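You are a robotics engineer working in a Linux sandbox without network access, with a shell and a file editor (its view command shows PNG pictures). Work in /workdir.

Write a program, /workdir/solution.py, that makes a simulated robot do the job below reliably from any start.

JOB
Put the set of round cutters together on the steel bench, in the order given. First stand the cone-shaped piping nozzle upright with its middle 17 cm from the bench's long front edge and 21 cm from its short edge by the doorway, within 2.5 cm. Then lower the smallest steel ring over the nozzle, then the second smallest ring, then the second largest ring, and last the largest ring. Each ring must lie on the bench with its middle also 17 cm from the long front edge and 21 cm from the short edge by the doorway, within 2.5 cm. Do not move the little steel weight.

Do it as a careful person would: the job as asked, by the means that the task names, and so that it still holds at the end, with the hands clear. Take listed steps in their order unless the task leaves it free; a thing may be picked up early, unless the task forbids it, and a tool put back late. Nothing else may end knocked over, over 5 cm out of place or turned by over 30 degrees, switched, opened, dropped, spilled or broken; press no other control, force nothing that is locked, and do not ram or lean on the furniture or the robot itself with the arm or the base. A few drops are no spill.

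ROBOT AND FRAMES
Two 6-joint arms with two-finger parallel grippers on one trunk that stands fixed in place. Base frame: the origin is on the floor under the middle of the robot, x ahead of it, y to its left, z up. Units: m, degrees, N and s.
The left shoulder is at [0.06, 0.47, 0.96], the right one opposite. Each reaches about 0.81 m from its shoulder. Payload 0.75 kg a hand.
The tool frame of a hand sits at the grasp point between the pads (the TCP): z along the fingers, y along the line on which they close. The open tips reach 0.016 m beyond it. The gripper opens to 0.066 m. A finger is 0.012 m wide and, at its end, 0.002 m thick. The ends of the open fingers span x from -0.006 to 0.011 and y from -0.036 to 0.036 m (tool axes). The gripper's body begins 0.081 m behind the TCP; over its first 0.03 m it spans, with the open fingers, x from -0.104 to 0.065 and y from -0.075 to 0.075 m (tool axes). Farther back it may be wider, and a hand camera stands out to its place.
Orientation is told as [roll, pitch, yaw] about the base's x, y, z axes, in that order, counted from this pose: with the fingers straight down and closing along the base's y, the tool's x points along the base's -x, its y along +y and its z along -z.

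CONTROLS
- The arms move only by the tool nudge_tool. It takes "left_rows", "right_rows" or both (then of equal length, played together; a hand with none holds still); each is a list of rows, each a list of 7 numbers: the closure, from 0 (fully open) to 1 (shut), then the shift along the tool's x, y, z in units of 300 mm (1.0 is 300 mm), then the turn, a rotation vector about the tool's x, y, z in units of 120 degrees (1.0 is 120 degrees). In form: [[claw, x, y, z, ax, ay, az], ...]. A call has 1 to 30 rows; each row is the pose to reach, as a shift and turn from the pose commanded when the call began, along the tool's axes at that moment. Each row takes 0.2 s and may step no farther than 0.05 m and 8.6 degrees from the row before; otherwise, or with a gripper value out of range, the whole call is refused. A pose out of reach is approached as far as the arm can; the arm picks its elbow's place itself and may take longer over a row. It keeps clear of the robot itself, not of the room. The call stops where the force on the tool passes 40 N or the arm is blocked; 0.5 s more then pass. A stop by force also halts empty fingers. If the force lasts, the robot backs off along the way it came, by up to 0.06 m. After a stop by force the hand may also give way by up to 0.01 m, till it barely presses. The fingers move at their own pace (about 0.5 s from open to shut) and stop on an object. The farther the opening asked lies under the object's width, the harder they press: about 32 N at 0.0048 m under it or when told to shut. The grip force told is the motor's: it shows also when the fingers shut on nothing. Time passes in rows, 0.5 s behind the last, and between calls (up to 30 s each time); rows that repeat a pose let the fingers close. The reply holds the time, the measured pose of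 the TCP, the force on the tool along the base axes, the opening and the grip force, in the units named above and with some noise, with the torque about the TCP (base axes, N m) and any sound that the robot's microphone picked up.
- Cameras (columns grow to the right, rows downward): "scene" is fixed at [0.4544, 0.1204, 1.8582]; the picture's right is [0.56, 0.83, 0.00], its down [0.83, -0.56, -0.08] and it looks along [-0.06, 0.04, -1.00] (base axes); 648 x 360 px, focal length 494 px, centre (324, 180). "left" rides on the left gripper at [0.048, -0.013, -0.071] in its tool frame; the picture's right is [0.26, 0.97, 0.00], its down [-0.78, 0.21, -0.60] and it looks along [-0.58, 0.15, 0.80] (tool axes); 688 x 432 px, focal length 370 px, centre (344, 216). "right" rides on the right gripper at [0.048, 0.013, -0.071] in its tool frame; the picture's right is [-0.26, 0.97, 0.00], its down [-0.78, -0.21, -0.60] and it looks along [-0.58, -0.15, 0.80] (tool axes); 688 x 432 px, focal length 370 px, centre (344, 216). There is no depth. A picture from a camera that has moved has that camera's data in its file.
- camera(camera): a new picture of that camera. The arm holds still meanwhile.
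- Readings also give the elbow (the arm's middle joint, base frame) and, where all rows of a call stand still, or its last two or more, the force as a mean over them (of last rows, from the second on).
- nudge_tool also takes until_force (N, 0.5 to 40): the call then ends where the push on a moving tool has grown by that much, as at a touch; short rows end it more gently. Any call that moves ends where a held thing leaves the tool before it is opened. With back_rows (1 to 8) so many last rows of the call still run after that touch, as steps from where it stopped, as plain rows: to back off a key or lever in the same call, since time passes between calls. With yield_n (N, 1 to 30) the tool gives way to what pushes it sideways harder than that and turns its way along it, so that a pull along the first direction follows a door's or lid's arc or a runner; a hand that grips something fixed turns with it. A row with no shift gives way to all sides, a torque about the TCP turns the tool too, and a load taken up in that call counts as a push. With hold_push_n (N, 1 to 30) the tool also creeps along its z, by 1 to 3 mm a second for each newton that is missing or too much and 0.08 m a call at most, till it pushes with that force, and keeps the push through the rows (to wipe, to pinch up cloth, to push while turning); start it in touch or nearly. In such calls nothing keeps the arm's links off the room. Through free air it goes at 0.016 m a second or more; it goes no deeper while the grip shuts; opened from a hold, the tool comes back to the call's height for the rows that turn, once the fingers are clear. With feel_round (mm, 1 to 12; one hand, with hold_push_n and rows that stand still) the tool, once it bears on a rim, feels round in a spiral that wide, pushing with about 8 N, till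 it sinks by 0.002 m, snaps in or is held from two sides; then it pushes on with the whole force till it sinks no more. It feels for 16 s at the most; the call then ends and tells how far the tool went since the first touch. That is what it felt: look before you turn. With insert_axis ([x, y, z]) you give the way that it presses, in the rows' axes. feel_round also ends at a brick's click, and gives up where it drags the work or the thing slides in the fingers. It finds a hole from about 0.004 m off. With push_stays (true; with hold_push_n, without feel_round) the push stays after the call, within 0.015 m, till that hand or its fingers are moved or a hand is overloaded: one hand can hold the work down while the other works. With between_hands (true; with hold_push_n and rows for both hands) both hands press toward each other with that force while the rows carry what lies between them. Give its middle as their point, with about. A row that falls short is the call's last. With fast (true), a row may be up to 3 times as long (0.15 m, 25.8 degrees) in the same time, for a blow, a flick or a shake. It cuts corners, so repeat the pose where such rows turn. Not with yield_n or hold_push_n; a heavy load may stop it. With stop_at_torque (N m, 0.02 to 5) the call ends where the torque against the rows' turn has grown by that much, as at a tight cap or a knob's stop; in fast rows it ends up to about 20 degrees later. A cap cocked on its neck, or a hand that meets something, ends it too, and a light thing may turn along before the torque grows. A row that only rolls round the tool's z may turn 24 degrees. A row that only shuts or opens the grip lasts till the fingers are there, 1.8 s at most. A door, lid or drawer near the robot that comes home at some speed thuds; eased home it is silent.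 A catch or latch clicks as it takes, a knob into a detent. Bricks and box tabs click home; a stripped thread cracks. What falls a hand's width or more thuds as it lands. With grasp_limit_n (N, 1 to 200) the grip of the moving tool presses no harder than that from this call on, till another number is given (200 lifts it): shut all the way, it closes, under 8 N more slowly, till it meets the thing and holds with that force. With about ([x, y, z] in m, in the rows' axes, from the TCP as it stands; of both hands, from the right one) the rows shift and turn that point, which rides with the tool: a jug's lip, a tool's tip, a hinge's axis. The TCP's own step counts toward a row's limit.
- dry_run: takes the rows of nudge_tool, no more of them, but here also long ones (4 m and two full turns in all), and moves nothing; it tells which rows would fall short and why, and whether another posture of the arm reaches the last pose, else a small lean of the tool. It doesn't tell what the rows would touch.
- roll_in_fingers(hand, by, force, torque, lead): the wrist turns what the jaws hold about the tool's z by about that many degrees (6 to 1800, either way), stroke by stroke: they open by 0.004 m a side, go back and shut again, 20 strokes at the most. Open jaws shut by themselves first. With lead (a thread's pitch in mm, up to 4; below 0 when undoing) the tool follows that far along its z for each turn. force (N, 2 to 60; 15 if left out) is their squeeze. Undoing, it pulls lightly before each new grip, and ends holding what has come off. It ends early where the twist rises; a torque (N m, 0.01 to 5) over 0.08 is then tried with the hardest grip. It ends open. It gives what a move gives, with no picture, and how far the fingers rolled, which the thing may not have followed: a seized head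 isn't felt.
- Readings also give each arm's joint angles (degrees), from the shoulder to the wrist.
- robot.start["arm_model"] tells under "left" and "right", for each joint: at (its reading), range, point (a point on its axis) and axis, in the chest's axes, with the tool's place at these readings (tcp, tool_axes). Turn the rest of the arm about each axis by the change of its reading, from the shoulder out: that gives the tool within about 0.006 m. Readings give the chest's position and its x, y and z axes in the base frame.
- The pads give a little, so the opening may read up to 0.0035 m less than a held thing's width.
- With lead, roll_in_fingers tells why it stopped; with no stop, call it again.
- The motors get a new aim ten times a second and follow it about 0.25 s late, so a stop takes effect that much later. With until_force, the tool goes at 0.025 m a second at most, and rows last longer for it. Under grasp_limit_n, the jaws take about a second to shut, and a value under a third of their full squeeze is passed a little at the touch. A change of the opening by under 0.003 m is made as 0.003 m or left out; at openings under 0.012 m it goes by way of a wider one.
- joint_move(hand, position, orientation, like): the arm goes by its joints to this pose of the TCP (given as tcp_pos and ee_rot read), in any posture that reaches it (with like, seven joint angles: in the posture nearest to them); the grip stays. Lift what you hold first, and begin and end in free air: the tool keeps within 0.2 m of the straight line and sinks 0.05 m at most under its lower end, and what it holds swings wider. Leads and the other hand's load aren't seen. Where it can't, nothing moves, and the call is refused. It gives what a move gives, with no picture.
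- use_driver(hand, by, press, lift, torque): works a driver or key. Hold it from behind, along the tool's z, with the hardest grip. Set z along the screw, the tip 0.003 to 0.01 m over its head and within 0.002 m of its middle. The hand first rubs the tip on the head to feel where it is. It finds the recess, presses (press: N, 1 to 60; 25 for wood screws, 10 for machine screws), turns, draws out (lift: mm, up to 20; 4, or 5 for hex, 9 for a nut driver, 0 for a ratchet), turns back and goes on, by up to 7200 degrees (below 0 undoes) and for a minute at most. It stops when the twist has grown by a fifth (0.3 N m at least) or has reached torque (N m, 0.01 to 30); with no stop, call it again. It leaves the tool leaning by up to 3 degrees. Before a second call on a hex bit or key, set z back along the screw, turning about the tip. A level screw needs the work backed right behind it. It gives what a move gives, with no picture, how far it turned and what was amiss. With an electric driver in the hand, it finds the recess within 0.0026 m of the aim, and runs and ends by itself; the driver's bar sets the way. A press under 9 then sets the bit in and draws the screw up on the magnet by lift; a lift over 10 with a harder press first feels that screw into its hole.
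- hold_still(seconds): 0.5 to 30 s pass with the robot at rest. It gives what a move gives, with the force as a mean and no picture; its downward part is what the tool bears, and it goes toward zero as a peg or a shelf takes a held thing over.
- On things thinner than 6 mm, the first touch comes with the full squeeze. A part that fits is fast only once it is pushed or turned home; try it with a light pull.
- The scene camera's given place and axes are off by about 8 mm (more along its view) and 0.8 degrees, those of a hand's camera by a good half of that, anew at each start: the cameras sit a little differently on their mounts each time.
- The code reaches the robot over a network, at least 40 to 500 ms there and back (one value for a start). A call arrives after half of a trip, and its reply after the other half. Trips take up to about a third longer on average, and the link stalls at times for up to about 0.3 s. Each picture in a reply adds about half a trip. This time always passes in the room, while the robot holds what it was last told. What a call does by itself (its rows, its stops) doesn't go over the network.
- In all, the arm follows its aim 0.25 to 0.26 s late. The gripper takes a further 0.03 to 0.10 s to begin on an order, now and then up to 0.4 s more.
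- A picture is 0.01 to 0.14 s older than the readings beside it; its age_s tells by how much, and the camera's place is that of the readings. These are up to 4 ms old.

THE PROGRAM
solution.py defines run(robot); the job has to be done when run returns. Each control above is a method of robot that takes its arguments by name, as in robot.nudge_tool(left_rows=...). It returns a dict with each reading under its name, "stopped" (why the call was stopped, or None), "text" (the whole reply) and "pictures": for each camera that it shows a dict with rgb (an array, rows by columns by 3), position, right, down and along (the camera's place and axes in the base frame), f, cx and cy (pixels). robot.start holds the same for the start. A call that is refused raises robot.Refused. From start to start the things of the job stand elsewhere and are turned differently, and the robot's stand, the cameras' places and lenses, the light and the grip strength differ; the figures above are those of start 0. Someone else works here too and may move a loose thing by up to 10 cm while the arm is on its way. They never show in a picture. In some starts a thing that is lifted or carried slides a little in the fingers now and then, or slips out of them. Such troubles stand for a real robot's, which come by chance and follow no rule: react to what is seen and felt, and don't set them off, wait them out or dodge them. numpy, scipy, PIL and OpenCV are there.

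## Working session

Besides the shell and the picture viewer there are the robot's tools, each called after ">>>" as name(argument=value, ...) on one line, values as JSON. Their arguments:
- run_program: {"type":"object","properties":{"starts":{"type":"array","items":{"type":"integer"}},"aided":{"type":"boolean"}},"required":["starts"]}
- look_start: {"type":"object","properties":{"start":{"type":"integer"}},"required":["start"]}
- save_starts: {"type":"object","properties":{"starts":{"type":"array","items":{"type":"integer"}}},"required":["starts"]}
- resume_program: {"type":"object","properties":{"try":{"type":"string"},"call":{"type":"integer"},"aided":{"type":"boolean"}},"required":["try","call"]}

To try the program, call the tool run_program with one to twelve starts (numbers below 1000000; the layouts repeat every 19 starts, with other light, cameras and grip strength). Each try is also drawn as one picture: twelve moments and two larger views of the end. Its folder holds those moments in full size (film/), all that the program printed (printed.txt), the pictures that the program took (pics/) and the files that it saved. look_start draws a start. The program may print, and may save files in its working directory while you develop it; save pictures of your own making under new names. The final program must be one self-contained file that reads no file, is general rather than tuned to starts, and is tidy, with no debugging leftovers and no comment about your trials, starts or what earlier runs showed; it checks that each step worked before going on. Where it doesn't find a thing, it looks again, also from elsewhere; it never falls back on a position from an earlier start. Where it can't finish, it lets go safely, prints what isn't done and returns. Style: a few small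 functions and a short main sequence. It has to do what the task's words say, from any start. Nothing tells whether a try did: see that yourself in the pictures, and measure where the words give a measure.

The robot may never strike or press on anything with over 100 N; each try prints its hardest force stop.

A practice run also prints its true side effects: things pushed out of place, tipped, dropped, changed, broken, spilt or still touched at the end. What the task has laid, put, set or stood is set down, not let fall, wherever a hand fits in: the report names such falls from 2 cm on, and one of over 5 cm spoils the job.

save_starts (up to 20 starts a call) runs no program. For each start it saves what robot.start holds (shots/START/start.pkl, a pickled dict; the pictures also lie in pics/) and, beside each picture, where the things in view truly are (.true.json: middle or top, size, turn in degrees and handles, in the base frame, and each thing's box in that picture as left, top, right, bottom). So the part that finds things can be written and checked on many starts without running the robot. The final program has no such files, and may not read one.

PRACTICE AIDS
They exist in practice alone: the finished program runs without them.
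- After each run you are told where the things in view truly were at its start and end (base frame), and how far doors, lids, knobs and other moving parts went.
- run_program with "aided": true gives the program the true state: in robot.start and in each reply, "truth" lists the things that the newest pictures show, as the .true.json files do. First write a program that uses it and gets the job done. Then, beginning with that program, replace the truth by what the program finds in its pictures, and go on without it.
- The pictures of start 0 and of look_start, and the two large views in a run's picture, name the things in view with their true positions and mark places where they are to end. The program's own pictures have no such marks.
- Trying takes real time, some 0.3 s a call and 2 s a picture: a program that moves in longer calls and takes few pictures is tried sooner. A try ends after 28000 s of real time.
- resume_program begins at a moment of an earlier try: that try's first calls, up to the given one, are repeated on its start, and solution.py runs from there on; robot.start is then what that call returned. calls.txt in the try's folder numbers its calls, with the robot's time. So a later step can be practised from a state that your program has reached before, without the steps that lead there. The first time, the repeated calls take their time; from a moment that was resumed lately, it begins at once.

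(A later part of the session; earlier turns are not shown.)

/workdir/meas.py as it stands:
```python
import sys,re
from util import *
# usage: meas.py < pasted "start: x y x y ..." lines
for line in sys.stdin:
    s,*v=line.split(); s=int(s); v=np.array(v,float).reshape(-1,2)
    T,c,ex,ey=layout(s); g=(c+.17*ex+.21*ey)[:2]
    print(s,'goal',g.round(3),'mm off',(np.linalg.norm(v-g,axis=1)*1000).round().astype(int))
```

View /workdir/runs/048_start100/film.png

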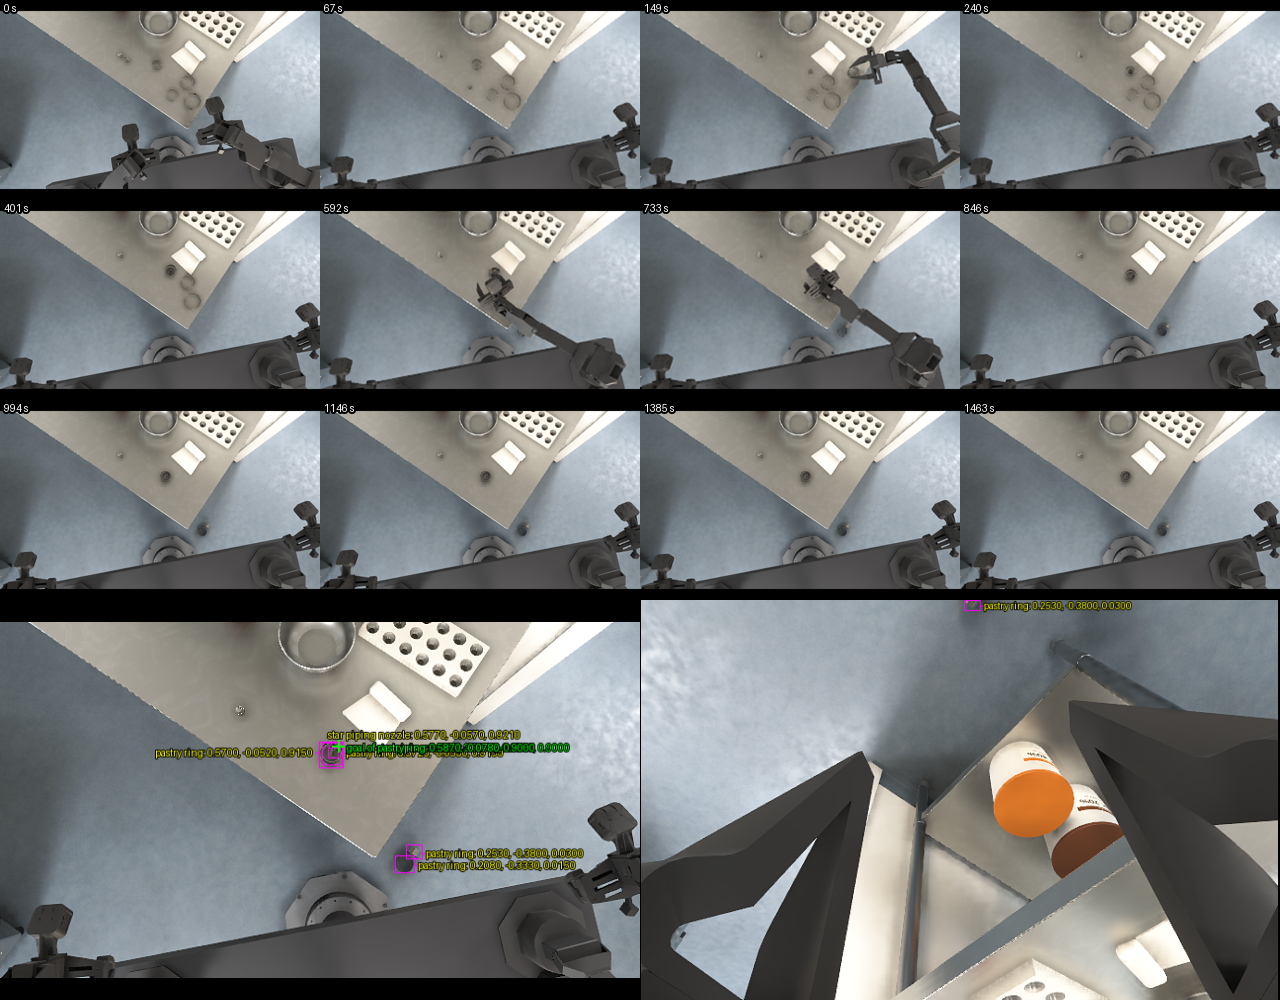

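```bash
cd /workdir; cat runs/048_start100/calls.txt | cut -c1-200 | sed -n 1,220p
```

```text
1 2.7 s joint_move
2 4.4 s joint_move
3 4.5 s camera
4 30.7 s nudge_tool
5 30.8 s camera
6 33.1 s nudge_tool
7 36.4 s nudge_tool
8 37.8 s nudge_tool
9 37.9 s camera
10 40.3 s nudge_tool
11 43.6 s nudge_tool
12 45.4 s nudge_tool
13 47.9 s nudge_tool
14 48.0 s camera
15 50.0 s nudge_tool
16 51.3 s nudge_tool
17 52.7 s nudge_tool
18 54.1 s nudge_tool
19 55.7 s nudge_tool
20 57.1 s nudge_tool
21 58.8 s nudge_tool
22 60.6 s nudge_tool
23 62.2 s nudge_tool
24 67.3 s nudge_tool
25 67.4 s camera
26 79.4 s nudge_tool
27 79.5 s camera
28 81.9 s nudge_tool
29 84.9 s nudge_tool
30 86.4 s nudge_tool
31 86.5 s camera
32 88.8 s nudge_tool
33 91.9 s nudge_tool
34 93.5 s nudge_tool
35 95.6 s nudge_tool
36 95.7 s camera
37 98.0 s nudge_tool
38 99.3 s nudge_tool
39 100.5 s nudge_tool
40 101.9 s nudge_tool
41 103.4 s nudge_tool
42 104.8 s nudge_tool
43 106.2 s nudge_tool
44 107.7 s nudge_tool
45 109.3 s nudge_tool
46 111.2 s nudge_tool
47 112.8 s nudge_tool
48 117.6 s nudge_tool
49 117.8 s camera
50 133.3 s nudge_tool
51 133.5 s camera
52 135.4 s nudge_tool
53 139.0 s nudge_tool
54 140.3 s nudge_tool
55 140.4 s camera
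56 142.6 s nudge_tool
57 144.2 s nudge_tool
58 146.3 s nudge_tool
59 149.3 s nudge_tool
60 149.4 s camera
61 151.8 s nudge_tool
62 153.2 s nudge_tool
63 154.6 s nudge_tool
64 156.1 s nudge_tool
65 157.5 s nudge_tool
66 159.0 s nudge_tool
67 160.4 s nudge_tool
68 162.1 s nudge_tool
69 163.9 s nudge_tool
70 165.8 s nudge_tool
71 171.8 s nudge_tool
72 172.0 s camera
73 186.2 s nudge_tool
74 187.2 s nudge_tool
75 187.3 s camera
76 191.1 s nudge_tool
77 191.3 s camera
78 193.2 s nudge_tool
79 196.8 s nudge_tool
80 198.3 s nudge_tool
81 198.4 s camera
82 200.2 s nudge_tool
83 201.9 s nudge_tool
84 203.5 s nudge_tool
85 206.3 s nudge_tool
86 206.5 s camera
87 209.3 s nudge_tool
88 209.5 s camera
89 211.8 s nudge_tool
90 213.1 s nudge_tool
91 213.2 s camera
92 215.7 s nudge_tool
93 217.1 s nudge_tool
94 218.5 s nudge_tool
95 220.0 s nudge_tool
96 220.1 s camera
97 221.7 s nudge_tool
98 223.1 s nudge_tool
99 224.4 s nudge_tool
100 226.0 s nudge_tool
101 227.8 s nudge_tool
102 229.5 s nudge_tool
103 232.5 s nudge_tool
104 232.7 s camera
105 239.7 s nudge_tool
106 239.8 s camera
107 255.7 s nudge_tool
108 255.8 s camera
109 258.0 s nudge_tool
110 261.2 s nudge_tool
111 262.6 s nudge_tool
112 262.8 s camera
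113 264.7 s nudge_tool
114 265.9 s nudge_tool
115 267.5 s nudge_tool
116 269.7 s nudge_tool
117 271.6 s nudge_tool
118 273.4 s nudge_tool
119 274.8 s nudge_tool
120 279.7 s nudge_tool
121 280.6 s joint_move
122 280.7 s camera
123 297.8 s nudge_tool
124 297.9 s camera
125 299.9 s nudge_tool
126 302.9 s nudge_tool
127 304.3 s nudge_tool
128 304.5 s camera
129 306.3 s nudge_tool
130 307.5 s nudge_tool
131 308.8 s nudge_tool
132 310.0 s nudge_tool
133 311.6 s nudge_tool
134 313.3 s nudge_tool
135 315.9 s nudge_tool
136 316.1 s camera
137 318.0 s nudge_tool
138 319.3 s nudge_tool
139 320.7 s nudge_tool
140 322.1 s nudge_tool
141 323.6 s nudge_tool
142 325.2 s nudge_tool
143 327.0 s nudge_tool
144 328.5 s nudge_tool
145 332.7 s nudge_tool
146 332.9 s camera
147 345.8 s nudge_tool
148 346.7 s nudge_tool
149 346.8 s camera
150 350.6 s nudge_tool
151 350.7 s camera
152 352.7 s nudge_tool
153 356.5 s nudge_tool
154 358.0 s nudge_tool
155 358.1 s camera
156 359.9 s nudge_tool
157 361.5 s nudge_tool
158 363.2 s nudge_tool
159 365.9 s nudge_tool
160 366.0 s camera
161 368.9 s nudge_tool
162 369.0 s camera
163 371.2 s nudge_tool
164 372.6 s nudge_tool
165 373.9 s nudge_tool
166 374.0 s camera
167 376.4 s nudge_tool
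168 377.8 s nudge_tool
169 379.3 s nudge_tool
170 380.7 s nudge_tool
171 380.9 s camera
172 382.8 s nudge_tool
173 384.3 s nudge_tool
174 385.7 s nudge_tool
175 387.3 s nudge_tool
176 389.2 s nudge_tool
177 390.6 s nudge_tool
178 393.4 s nudge_tool
179 393.6 s camera
180 400.7 s nudge_tool
181 400.8 s camera
182 415.2 s nudge_tool
183 415.3 s camera
184 418.9 s nudge_tool
185 419.1 s camera
186 421.6 s nudge_tool
187 425.3 s nudge_tool
188 426.7 s nudge_tool
189 426.8 s camera
190 428.8 s nudge_tool
191 430.1 s nudge_tool
192 431.4 s nudge_tool
193 433.0 s nudge_tool
194 434.7 s nudge_tool
195 436.7 s nudge_tool
196 436.8 s camera
197 440.0 s nudge_tool
198 440.2 s camera
199 442.7 s nudge_tool
200 444.1 s nudge_tool
201 445.6 s nudge_tool
202 447.0 s nudge_tool
203 448.4 s nudge_tool
204 448.6 s camera
205 450.9 s nudge_tool
206 452.3 s nudge_tool
207 453.8 s nudge_tool
208 455.0 s nudge_tool
209 455.1 s camera
210 457.4 s nudge_tool
211 459.2 s nudge_tool
212 461.1 s nudge_tool
213 463.7 s nudge_tool
214 463.8 s camera
215 470.9 s nudge_tool
216 471.7 s nudge_tool
217 471.9 s camera
218 485.6 s nudge_tool
219 485.7 s camera
220 489.4 s nudge_tool
```

```bash
cd /workdir; cat replay.py mont.py vw.py; cat exp/debug.py; ls runs/048_start100/pics | tr '\n' ' ' | sed 's/\.json//g' | fold -w 200
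```

```text
# usage: replay.py RUN [max pictures] [srcdir]: the program's decisions on the pictures of a recorded try
import sys,glob,os
from util import *
import util
RUN=sys.argv[1]; MAXP=int(sys.argv[2]) if len(sys.argv)>2 else 999; SRC=sys.argv[3] if len(sys.argv)>3 else 'src'
exec(''.join(open(f).read() for f in sorted(glob.glob(SRC+'/[a-f]_*.py'))))
ST=util.start(int(RUN.split('start')[1])); PICS=[f[:-4] for f in sorted(glob.glob(f'/workdir/runs/{RUN}/pics/*.png'))][3:][:MAXP]
def cam(p): return Pose(p['position'],Rotation.from_matrix(np.array([p[k] for k in('right','down','along')],float).T).as_matrix())
class End(Exception): pass
def put(arm,pose=None,opening=None):
    r=arm.reading=dict(arm.reading)
    if pose is not None:
        r[arm.side+'_tcp_pos']=pose.place; r[arm.side+'_ee_rot']=Rotation.from_matrix(pose.axes@TOOL_DOWN).as_euler('xyz',degrees=True); arm.aim=pose
    if opening is not None: r[arm.side+'_opening']=opening
def nextpic(name):
    if not PICS: raise End
    f=PICS.pop(0); print('  [',os.path.basename(f),']')
    if not f.endswith(name): print('DIVERGES: wanted',name); raise End
    return util.load(f)
def _mv(self,*poses,**k): put(self,self.twisted(poses[-1],-1))
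def _grip(self,opening,**k):
    s=sys._getframe(1).f_locals.get('shape'); put(self,opening=opening or (0.001 if is_wide(s) else 0.018 if s is NOZZLE else 2*s.radius-.002))
def _park(self):
    place=self.shoulder*[1,.96,1]+[.18,0,.13]; put(self,Pose(place,hand_axes(self.heading(place),0)))
_lk=Arm.look
def _look0(self):
    p=self.robot.pic=nextpic(self.side); t0=Pose(ST[self.side+'_tcp_pos'],Rotation.from_euler('xyz',ST[self.side+'_ee_rot'],degrees=True).as_matrix()@TOOL_DOWN)
    put(self,cam(p)@cam(ST['pictures'][self.side]).inverse()@t0); return _lk(self)
Arm.move,Arm.grip,Arm.park,Arm.look=_mv,_grip,_park,_look0
Carry.touch_down=lambda self:None
exec(open('/workdir/exp/debug.py').read())
class Rb:
    start=ST; pic=None
    class Refused(Exception): pass
    def camera(s,camera): return dict(pictures={camera:nextpic('scene') if camera=='scene' else s.pic})
out=f'/workdir/runs/rep_{RUN}'; os.makedirs(out,exist_ok=True); os.chdir(out)
_R=Rb()
_i=Arm.__init__
def _init(self,robot,side): _i(self,robot,side); self.robot=_R
Arm.__init__=_init
_print=lambda *a,**k: __builtins__.print(*a,**k) if k else None
try: run(_R)
except End: pass
import sys,glob
from util import *
run=sys.argv[1]; ims=[]; cols=int(sys.argv[2])
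for a in sys.argv[3:]:
    f=glob.glob(f'runs/{run}/pics/{int(a):03d}_*.png')[-1]; p=load(f[:-4]); im=p['rgb']
    if 'scene' in f:
        im=top(p,.25,.25+.432*1.2,-.42,-.42+.688*1.2,.915,.0012)[:432,:688]
    im=cv2.resize(im,(688,432)).copy(); cv2.putText(im,f.split('/')[-1][:-4],(5,20),0,.7,(255,255,0),2); ims.append(im)
while len(ims)%cols: ims.append(ims[0]*0)
save('pics/a.png',np.vstack([np.hstack(ims[i:i+cols]) for i in range(0,len(ims),cols)]))
import sys,glob,pickle
from util import *
exec(''.join(open(f).read() for f in sorted(glob.glob('src/[a-f]_*.py'))))
SH={s.name:s for s in ORDER+[WEIGHT,BOWL]}
def shp(x): return SH[x] if isinstance(x,str) else Nest([(SH[n],Pose(*p)) for n,p in x])
def view_of(d):
    pl,ax=d['camera']; v=View(dict(position=pl,right=ax[:,0],down=ax[:,1],along=ax[:,2],f=d['f'],cx=d['centre'][0]+.5,cy=d['centre'][1]+.5,rgb=cv2.imdecode(d['rgb'],1)))
    for f in Fingers(d['opening']).bodies(): v.block(Pose(*d['tool']).carry(f),4)
    return v
def overlay(d,v=None,fits=None):
    v=v or view_of(d); im=v.rgb.copy()
    for k,f in enumerate(fits or d['fits']):
        v.screens=[(SH[n],Pose(*p)) for n,p in f['screens']]
        pts,px,n,w,vis=v.trace(shp(f['shape']),Pose(*f['pose']))
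        for p,q in zip(px,vis): cv2.circle(im,tuple(int(x) for x in p+.5),1,[(0,255,0),(0,255,255),(255,255,0),(255,0,255),(255,255,255)][k%5] if q else (255,0,0),-1)
    return im
def log(run): return pickle.load(open(glob.glob(f'runs/*{run}/data.pkl')[-1],'rb'))
if __name__=='__main__':
    L=log(sys.argv[1]); ims=[]
    for a in sys.argv[2:]:
        d=L[int(a.rstrip('r'))]; im=view_of(d).rgb.copy() if a.endswith('r') else overlay(d); cv2.putText(im,a,(5,20),0,.7,(255,255,0),2); ims.append(im)
    while len(ims)%2: ims.append(ims[0]*0)
    save('pics/a.png',np.vstack([np.hstack(ims[i:i+2]) for i in range(0,len(ims),2)]))


# ---- development only
import pickle, time, sys
np.set_printoptions(precision=1,suppress=True,linewidth=200)
_S=dict(joints=[],n=0,log=[],scene=[],t=time.time(),truth={},f=None)
_find,_send,_move,_look,_run,_survey,_plan=find,Arm.send,Arm.move,Arm.look,run,Job.survey,plan_move
_print=print
def _log(*a): _print(*a,file=_S['f'],flush=True)
def print(*a): _log(*a); _print(f"#{_S['n']}",*[str(x)[:150] for x in a])
def _nm(s): return getattr(s,'name',None) or 'Nest'+'+'.join(x.name[:2] for x,_ in getattr(s,'parts',[]))
def _by(k):
    f=sys._getframe(k)
    while f.f_code.co_name in('sight','sighting','<genexpr>','<listcomp>','settle','travel','views_of'): f=f.f_back
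    return f.f_code.co_name
def _key(o): return 'r%d'%round(max(o['size'][:2])*1000) if o['name']=='pastry ring' else o['name']
def _err(a,pa,b,pb):
    T={_key(o):o for o in _S.get('last') or []}; A,B=T.get('r'+a.name[:2]),T.get('r'+b.name[:2])
    if not(A and B): return ''
    t=(np.array(A['centre'])-B['centre'])*1000
    return 'TRUE %s ERR %s tilt %.0f'%(t-[0,0,30],(a.middle(pa)-b.middle(pb))*1000-t,A['tilt'])
def find(view,shape,guess,doubt,tries=8):
    r=_find(view,shape,guess,doubt,tries)
    if hasattr(view,'n'):
        g=guess.gap_to(r.pose); by=_by(2)
        if by[:4]!='seek' or r.score>.25: _log(f'   pic{view.n} {_nm(shape)} sup {r.support:.2f} share {r.share:.2f} d',g[:3]*1000,np.degrees(g[3:]),'lean %.0f'%lean(r.pose.axes),by)
        P=lambda p:(p.place,p.axes)
        _S['log'][view.n]['fits'].append(dict(shape=[(_nm(s),P(a)) for s,a in shape.parts] if isinstance(shape,Nest) else _nm(shape),guess=P(guess),doubt=doubt,pose=P(r.pose),support=r.support,share=r.share,score=r.score,screens=[(_nm(s),P(a)) for s,a in view.screens],by=by))
        if by=='follow_nest':
            h=view.screens[-1][1]; o=shape.parts[0][0] if isinstance(shape,Nest) else shape; _log('      foot',(h.place-r.pose.carry(UP*o.height))*1000,'askew %.1f'%lean(r.pose.axes.T@h.axes),_err(view.screens[-1][0],h,o,r.pose))
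    return r
def _note(reading):
    for o in reading.get('truth') or []:
        _S['truth']['r%d'%round(max(o['size'][:2])*1000) if o['name']=='pastry ring' else o['name']]=o
def look(self):
    v=_look(self); v.n=len(_S['log'])
    _S['log'].append(dict(rgb=cv2.imencode('.jpg',v.rgb,[1,98])[1] if 0 else cv2.imencode('.png',v.rgb)[1],camera=(v.camera.place,v.camera.axes),f=v.focal,centre=v.centre,tool=(self.tool.place,self.tool.axes),opening=self.opening,side=self.side,fits=[],truth=_S.get('last'),call=_S['n']))
    return v
def send(self,aims,**k):
    try: _send(self,aims,**k)
    except Trouble: _log('   STOP in',_by(3),self.reading['stopped'],self.read('wrist_force')); raise
    _note(self.reading)
def move(self,*poses,**k):
    q0=self.posture(self.told); o0=self.posture(self.aim)
    _move(self,*poses,**k); q=self.posture(self.told)
    _S['joints'].append(dict(side=self.side,q0=q0,o0=o0,q=q,o=self.posture(self.aim),w=self.posture(self.twisted(poses[-1],-1)),n=len(poses),by=sys._getframe(1).f_code.co_name,reach=apart(poses[-1].place,self.shoulder),claw=self.claw,F=self.read('wrist_force')))
    g=poses[-1].gap_to(self.tool); R=yawed(self.heading(poses[-1].place))
    _log(f" #{_S['n']} {self.side[0]} {_by(2)} z{(poses[-1].place[2]-BENCH_Z)*1000:.0f} err",g[:3]@R*1000,'%.1f'%np.degrees(np.linalg.norm(g[3:])),'F',(self.read('wrist_force')@R).round().astype(int),'o%.1f'%(self.opening*1000))
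def _surv(self):
    s=_survey(self); _S['job']=self
    _log('SURVEY goal',s.goal[:2]*1000,'nest off',(s.nest-s.goal)[:2]*1000,{r.name[:2]:(p[:2]*1000).round().astype(int).tolist() for r,p in s.rings.items()},[(p[:2]*1000).round().astype(int).tolist() for p in s.small],'new',[(p[:2]*1000).round().astype(int).tolist() for p in s.new],'t',int(time.time()-_S['t']),'call',_S['n'])
    return s
def plan_move(*a,**k):
    p=_plan(*a,**k)
    print('PLAN %s %s %+.0f/%d s%.1f%s'%(p.shape.name[:6],p.arm.side[0],p.tilt,p.side,p.strain,'' if p.nests else ' ASIDE')+(' lean %.0f>%.0f'%(lean(p.start.axes),lean(p.end.axes)) if lean(p.start.axes)>1 else ''))
    _log('   ',p.start.place*1000,p.end.place[:2]*1000,'offset',p.arm.offset*1000,'twist',np.degrees(p.arm.twist)); return p
_thread=Carry.thread
def thread(self,rim,found):
    r=_thread(self,rim,found); print('THREAD',self.shape.name[:2],r,(self.pose.place-rim.place)*1000); return r
Carry.thread=thread
Arm.send,Arm.move,Arm.look,Job.survey=send,move,look,_surv
def run(robot):
    _S['f']=open('log.txt','w'); robot0=robot
    class R:
        def __getattr__(self,k):
            a=getattr(robot0,k)
            if k not in('nudge_tool','camera','joint_move','hold_still'): return a
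            def call(**kw):
                _S['n']+=1; r=a(**kw)
                if k=='camera':
                    _S['last']=r.get('truth'); _note(r)
                    if kw['camera']=='scene': _S['scene'].append(r['pictures']['scene'])
                if k=='joint_move': _log('   joint_move',kw['hand'],r['stopped'],r[kw['hand']+'_joint angles'])
                return r
            return call
    try: _run(R())
    finally:
        pickle.dump(_S['log'],open('data.pkl','wb')); pickle.dump(_S['joints'],open('joints.pkl','wb'));  print('real',int(time.time()-_S['t']),'pics',len(_S['log']))
000_left 000_left.png 000_right 000_right.png 000_scene 000_scene.png 003_scene 003_scene.png 006_left 006_left.png 011_left 011_left.png 017_left 017_left.png 032_scene 032_scene.png 035_right 035_ri
ght.png 040_right 040_right.png 046_right 046_right.png 063_scene 063_scene.png 066_right 066_right.png 070_right 070_right.png 077_right 077_right.png 091_scene 091_scene.png 095_right 095_right.png 
097_right 097_right.png 102_right 102_right.png 107_right 107_right.png 110_right 110_right.png 113_right 113_right.png 118_right 118_right.png 127_right 127_right.png 130_scene 130_scene.png 133_righ
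t 133_right.png 137_right 137_right.png 148_scene 148_scene.png 151_right 151_right.png 155_right 155_right.png 164_right 164_right.png 175_scene 175_scene.png 178_right 178_right.png 181_right 181_ri
ght.png 185_right 185_right.png 190_right 190_right.png 192_right 192_right.png 197_right 197_right.png 202_right 202_right.png 211_right 211_right.png 213_scene 213_scene.png 215_right 215_right.png 
217_right 217_right.png 222_right 222_right.png 229_right 229_right.png 231_right 231_right.png 238_right 238_right.png 243_right 243_right.png 248_right 248_right.png 251_scene 251_scene.png 253_righ
t 253_right.png 255_right 255_right.png 260_right 260_right.png 265_right 265_right.png 267_right 267_right.png 271_right 271_right.png 277_right 277_right.png 283_right 283_right.png 285_right 285_ri
ght.png 288_scene 288_scene.png 290_right 290_right.png 293_right 293_right.png 295_scene 295_scene.png 297_right 297_right.png 300_right 300_right.png 303_left 303_left.png 305_scene 305_scene.png 30
6_scene 306_scene.png 307_scene 307_scene.png 309_right 309_right.png 312_right 312_right.png 314_right 314_right.png 316_scene 316_scene.png 318_right 318_right.png 322_right 322_right.png 332_scene 
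332_scene.png 334_right 334_right.png 336_scene 336_scene.png 338_right 338_right.png 342_right 342_right.png 352_scene 352_scene.png 353_scene 353_scene.png 354_scene 354_scene.png 356_right 356_righ
t.png 360_left 360_left.png 362_left 362_left.png 365_right 365_right.png 367_scene 367_scene.png 369_left 369_left.png 371_left 371_left.png 373_scene 373_scene.png 374_scene 374_scene.png 376_left 3
76_left.png 378_left 378_left.png 380_scene 380_scene.png 382_left 382_left.png 384_left 384_left.png 386_scene 386_scene.png 388_right 388_right.png 390_right 390_right.png 392_scene 392_scene.png 39
4_right 394_right.png 396_right 396_right.png 400_left 400_left.png 402_left 402_left.png 404_scene 404_scene.png 406_right 406_right.png 409_left 409_left.png 413_right 413_right.png 415_right 415_ri
ght.png 417_scene 417_scene.png 419_right 419_right.png 422_left 422_left.png 426_right 426_right.png 
```

```bash
cd /workdir; python meas.py <<'E'
95 0.484 0.164 0.484 0.165 0.484 0.164 0.483 0.164 0.484 0.163
96 0.477 0.151 0.481 0.152 0.481 0.151 0.481 0.149 0.48 0.148
97 0.465 -0.064 0.461 -0.068 0.459 -0.068 0.461 -0.068 0.46 -0.069
98 0.442 0.205 0.442 0.208 0.441 0.209 0.442 0.208 0.443 0.207
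99 0.465 -0.071 0.466 -0.07 0.466 -0.071 0.466 -0.072 0.468 -0.072
100 0.577 -0.057 0.572 -0.053 0.57 -0.052
101 0.51 -0.025 0.507 -0.025 0.506 -0.025 0.505 -0.024 0.504 -0.025
102 0.456 0.134 0.462 0.134 0.461 0.136 0.462 0.136 0.463 0.136
103 0.479 0.169 0.482 0.166 0.483 0.167 0.482 0.167 0.482 0.169
104 0.417 -0.221 0.417 -0.221 0.417 -0.222 0.418 -0.222 0.417 -0.223
105 0.513 0.132 0.514 0.131 0.515 0.132 0.516 0.131 0.516 0.132
106 0.556 0.098 0.558 0.098 0.559 0.098 0.559 0.099 0.558 0.099
E
```

```text
95 goal [0.481 0.169] mm off [6 5 6 6 7]
96 goal [0.481 0.169] mm off [19 17 18 20 21]
97 goal [ 0.46 -0.07] mm off [8 2 2 2 1]
98 goal [0.446 0.204] mm off [4 5 7 5 4]
99 goal [ 0.46 -0.07] mm off [5 6 6 6 8]
100 goal [ 0.587 -0.078] mm off [23 29 31]
101 goal [ 0.51 -0.02] mm off [5 6 6 6 8]
102 goal [0.446 0.134] mm off [10 16 15 16 17]
103 goal [0.481 0.169] mm off [2 4 3 3 1]
104 goal [ 0.41 -0.22] mm off [7 7 7 8 8]
105 goal [0.517 0.134] mm off [4 4 3 3 2]
106 goal [0.552 0.099] mm off [4 6 7 7 6]
```

```bash
cd /workdir; export OMP_NUM_THREADS=1 OPENBLAS_NUM_THREADS=1; python mont.py 048_start100 3 213 215 217 222 229 231 238 243 248; ls shots | tr '\n' ' '; sed -n 1,60p util.py
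```

```text
0 1 10 11 12 13 14 15 16 17 18 19 2 20 21 22 23 24 25 26 27 28 29 3 30 31 32 33 34 35 36 37 38 39 4 40 41 42 43 44 45 46 47 48 49 5 50 51 52 53 54 55 56 57 58 59 6 60 61 62 63 64 65 66 67 68 69 7 70 71 72 73 74 75 76 77 78 79 8 80 82 83 84 85 86 87 88 89 9 90 91 92 93 94 import json,pickle,numpy as np,cv2
from PIL import Image
def load(path):
    d=json.load(open(path+'.json')); d={k:(np.array(v) if isinstance(v,list) else v) for k,v in d.items()}
    d['rgb']=np.array(Image.open(path+'.png').convert('RGB')); return d
def start(s): return pickle.load(open(f'shots/{s}/start.pkl','rb'))
def truth(s):
    T={}
    for c in ['left','right','scene']:
        for o in json.load(open(f'shots/{s}/pics/000_{c}.true.json'))['things']:
            n=o['name']
            if n=='pastry ring': n='r%d'%round(o['size'][0]*1000)
            T[n]=o
    return T
def proj(p,X):
    d=np.asarray(X)-p['position']; z=d@p['along']
    return np.stack([p['cx']+p['f']*(d@p['right'])/z,p['cy']+p['f']*(d@p['down'])/z],-1)
def back(p,uv,z):
    uv=np.asarray(uv,float); r=p['along']+((uv[...,0:1]-p['cx'])*p['right']+(uv[...,1:2]-p['cy'])*p['down'])/p['f']
    return p['position']+r*((z-p['position'][2])/r[...,2:3])
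def save(path,im,s=1):
    if s!=1: im=cv2.resize(im,None,fx=s,fy=s,interpolation=cv2.INTER_CUBIC)
    Image.fromarray(im).save(path)
def top(p,x0,x1,y0,y1,z,res):
    xs=np.arange(x1,x0,-res); ys=np.arange(y1,y0,-res)
    X=np.stack(np.meshgrid(xs,ys,indexing='ij')+(np.full((len(xs),len(ys)),z),),-1)
    uv=(proj(p,X)-0.5).astype(np.float32)
    return cv2.remap(p['rgb'],uv[...,0],uv[...,1],cv2.INTER_CUBIC)
def corner_of(b):
    a=np.radians(b['yaw']); ex=np.array([np.cos(a),np.sin(a)]); ey=np.array([-ex[1],ex[0]])
    c=np.array(b['top'][:2])-.4*ex-.77*ey; return c,ey,ex
CORN={0:(.212,.141,-45),1:(.212,.141,-45),2:(.25,.1,-90),3:(.177,.176,-45),4:(.25,.1,-90),5:(.318,-.106,-45),6:(.3,.15,-90),7:(.177,.106,-45),8:(.212,.141,-45),9:(.2,-.05,-90),10:(.248,.106,-45),11:(.283,.071,-45),12:(.212,.141,-45),13:(.2,-.1,-90),14:(.3,.15,-90),15:(.3,.05,0),16:(.283,.141,-45),17:(.248,.106,-45),18:(.283,.141,-45)}
def layout(s):
    T={}
    for k in range(s%19,60,19): T.update(truth(k))
    x,y,a=CORN[s%19]; a=np.radians(a); ex=np.array([np.cos(a),np.sin(a),0]); ey=np.array([-ex[1],ex[0],0]); c=np.array([x,y,.9])
    return T,c,ex,ey
```

>>> save_starts(starts=[95,96,97,98,99,100,101,102,103,104,105,106])

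```text
shots/95: start.pkl, pics/000_scene.true.json, pics/000_right.true.json, pics/000_left.true.json
shots/96: start.pkl, pics/000_scene.true.json, pics/000_right.true.json, pics/000_left.true.json
shots/97: start.pkl, pics/000_scene.true.json, pics/000_right.true.json, pics/000_left.true.json
shots/98: start.pkl, pics/000_scene.true.json, pics/000_right.true.json, pics/000_left.true.json
shots/99: start.pkl, pics/000_scene.true.json, pics/000_right.true.json, pics/000_left.true.json
shots/100: start.pkl, pics/000_scene.true.json, pics/000_right.true.json, pics/000_left.true.json
shots/101: start.pkl, pics/000_scene.true.json, pics/000_right.true.json, pics/000_left.true.json
shots/102: start.pkl, pics/000_scene.true.json, pics/000_right.true.json, pics/000_left.true.json
shots/103: start.pkl, pics/000_scene.true.json, pics/000_right.true.json, pics/000_left.true.json
shots/104: start.pkl, pics/000_scene.true.json, pics/000_right.true.json, pics/000_left.true.json
shots/105: start.pkl, pics/000_scene.true.json, pics/000_right.true.json, pics/000_left.true.json
shots/106: start.pkl, pics/000_scene.true.json, pics/000_right.true.json, pics/000_left.true.json
```

View /workdir/pics/a.png

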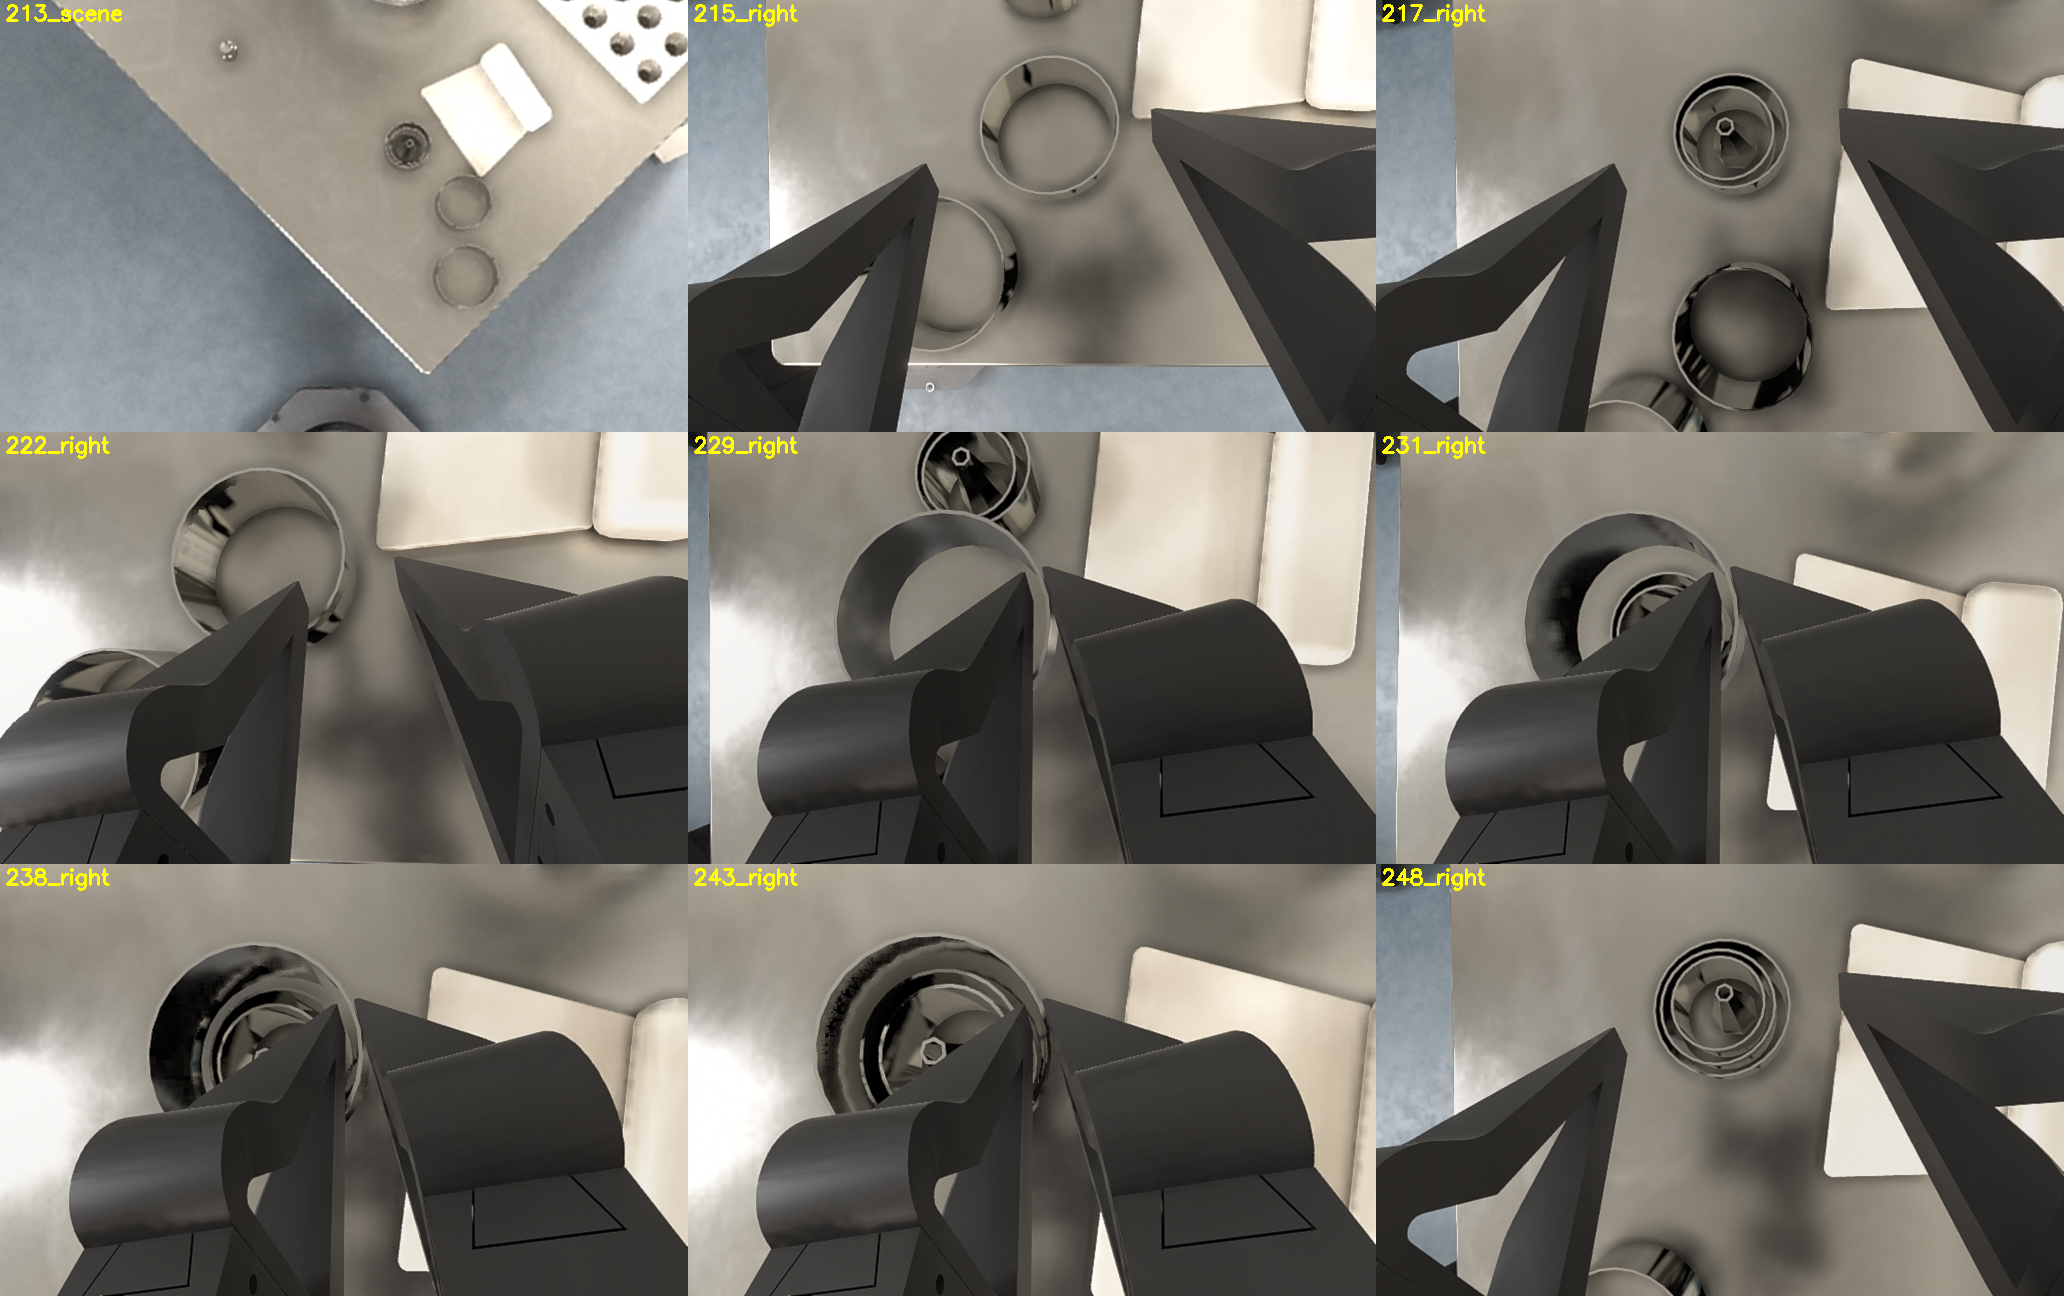

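```bash
cd /workdir; export OMP_NUM_THREADS=1 OPENBLAS_NUM_THREADS=1; python mont.py 048_start100 3 251 255 265 267 271 277 283 285 288; sed -n 215,300p runs/048_start100/calls.txt | tr '\n' ';'
```

```text
215 470.9 s nudge_tool;216 471.7 s nudge_tool;217 471.9 s camera;218 485.6 s nudge_tool;219 485.7 s camera;220 489.4 s nudge_tool;221 489.6 s camera;222 491.9 s nudge_tool;223 495.7 s nudge_tool;224 497.1 s nudge_tool;225 497.3 s camera;226 499.0 s nudge_tool;227 500.7 s nudge_tool;228 502.3 s nudge_tool;229 504.8 s nudge_tool;230 504.9 s camera;231 508.2 s nudge_tool;232 508.3 s camera;233 510.8 s nudge_tool;234 512.3 s nudge_tool;235 513.7 s nudge_tool;236 513.8 s camera;237 516.9 s nudge_tool;238 518.3 s nudge_tool;239 519.8 s nudge_tool;240 521.2 s nudge_tool;241 522.5 s nudge_tool;242 522.6 s camera;243 524.7 s nudge_tool;244 526.5 s nudge_tool;245 528.2 s nudge_tool;246 531.0 s nudge_tool;247 531.1 s camera;248 541.8 s nudge_tool;249 541.9 s camera;250 554.3 s nudge_tool;251 554.5 s camera;252 577.5 s nudge_tool;253 577.6 s camera;254 591.5 s nudge_tool;255 591.7 s camera;256 604.6 s nudge_tool;257 604.7 s camera;258 628.9 s nudge_tool;259 629.0 s camera;260 648.5 s nudge_tool;261 648.6 s camera;262 668.4 s nudge_tool;263 673.5 s nudge_tool;264 673.6 s camera;265 679.2 s nudge_tool;266 679.4 s camera;267 686.0 s camera;268 692.2 s camera;269 715.2 s nudge_tool;270 715.3 s camera;271 733.0 s nudge_tool;272 733.1 s camera;273 752.2 s nudge_tool;274 752.4 s camera;275 757.7 s nudge_tool;276 757.8 s camera;277 780.5 s nudge_tool;278 780.6 s camera;279 782.8 s nudge_tool;280 786.2 s nudge_tool;281 787.6 s nudge_tool;282 787.8 s camera;283 789.9 s nudge_tool;284 791.3 s nudge_tool;285 792.7 s nudge_tool;286 794.2 s nudge_tool;287 795.6 s nudge_tool;288 797.7 s nudge_tool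;289 799.3 s nudge_tool;290 804.1 s nudge_tool;291 804.3 s camera;292 829.6 s nudge_tool;293 829.7 s camera;294 845.4 s nudge_tool;295 845.5 s camera;296 868.7 s nudge_tool;297 868.8 s camera;298 870.9 s nudge_tool;299 874.6 s nudge_tool;300 876.0 s nudge_tool;
```

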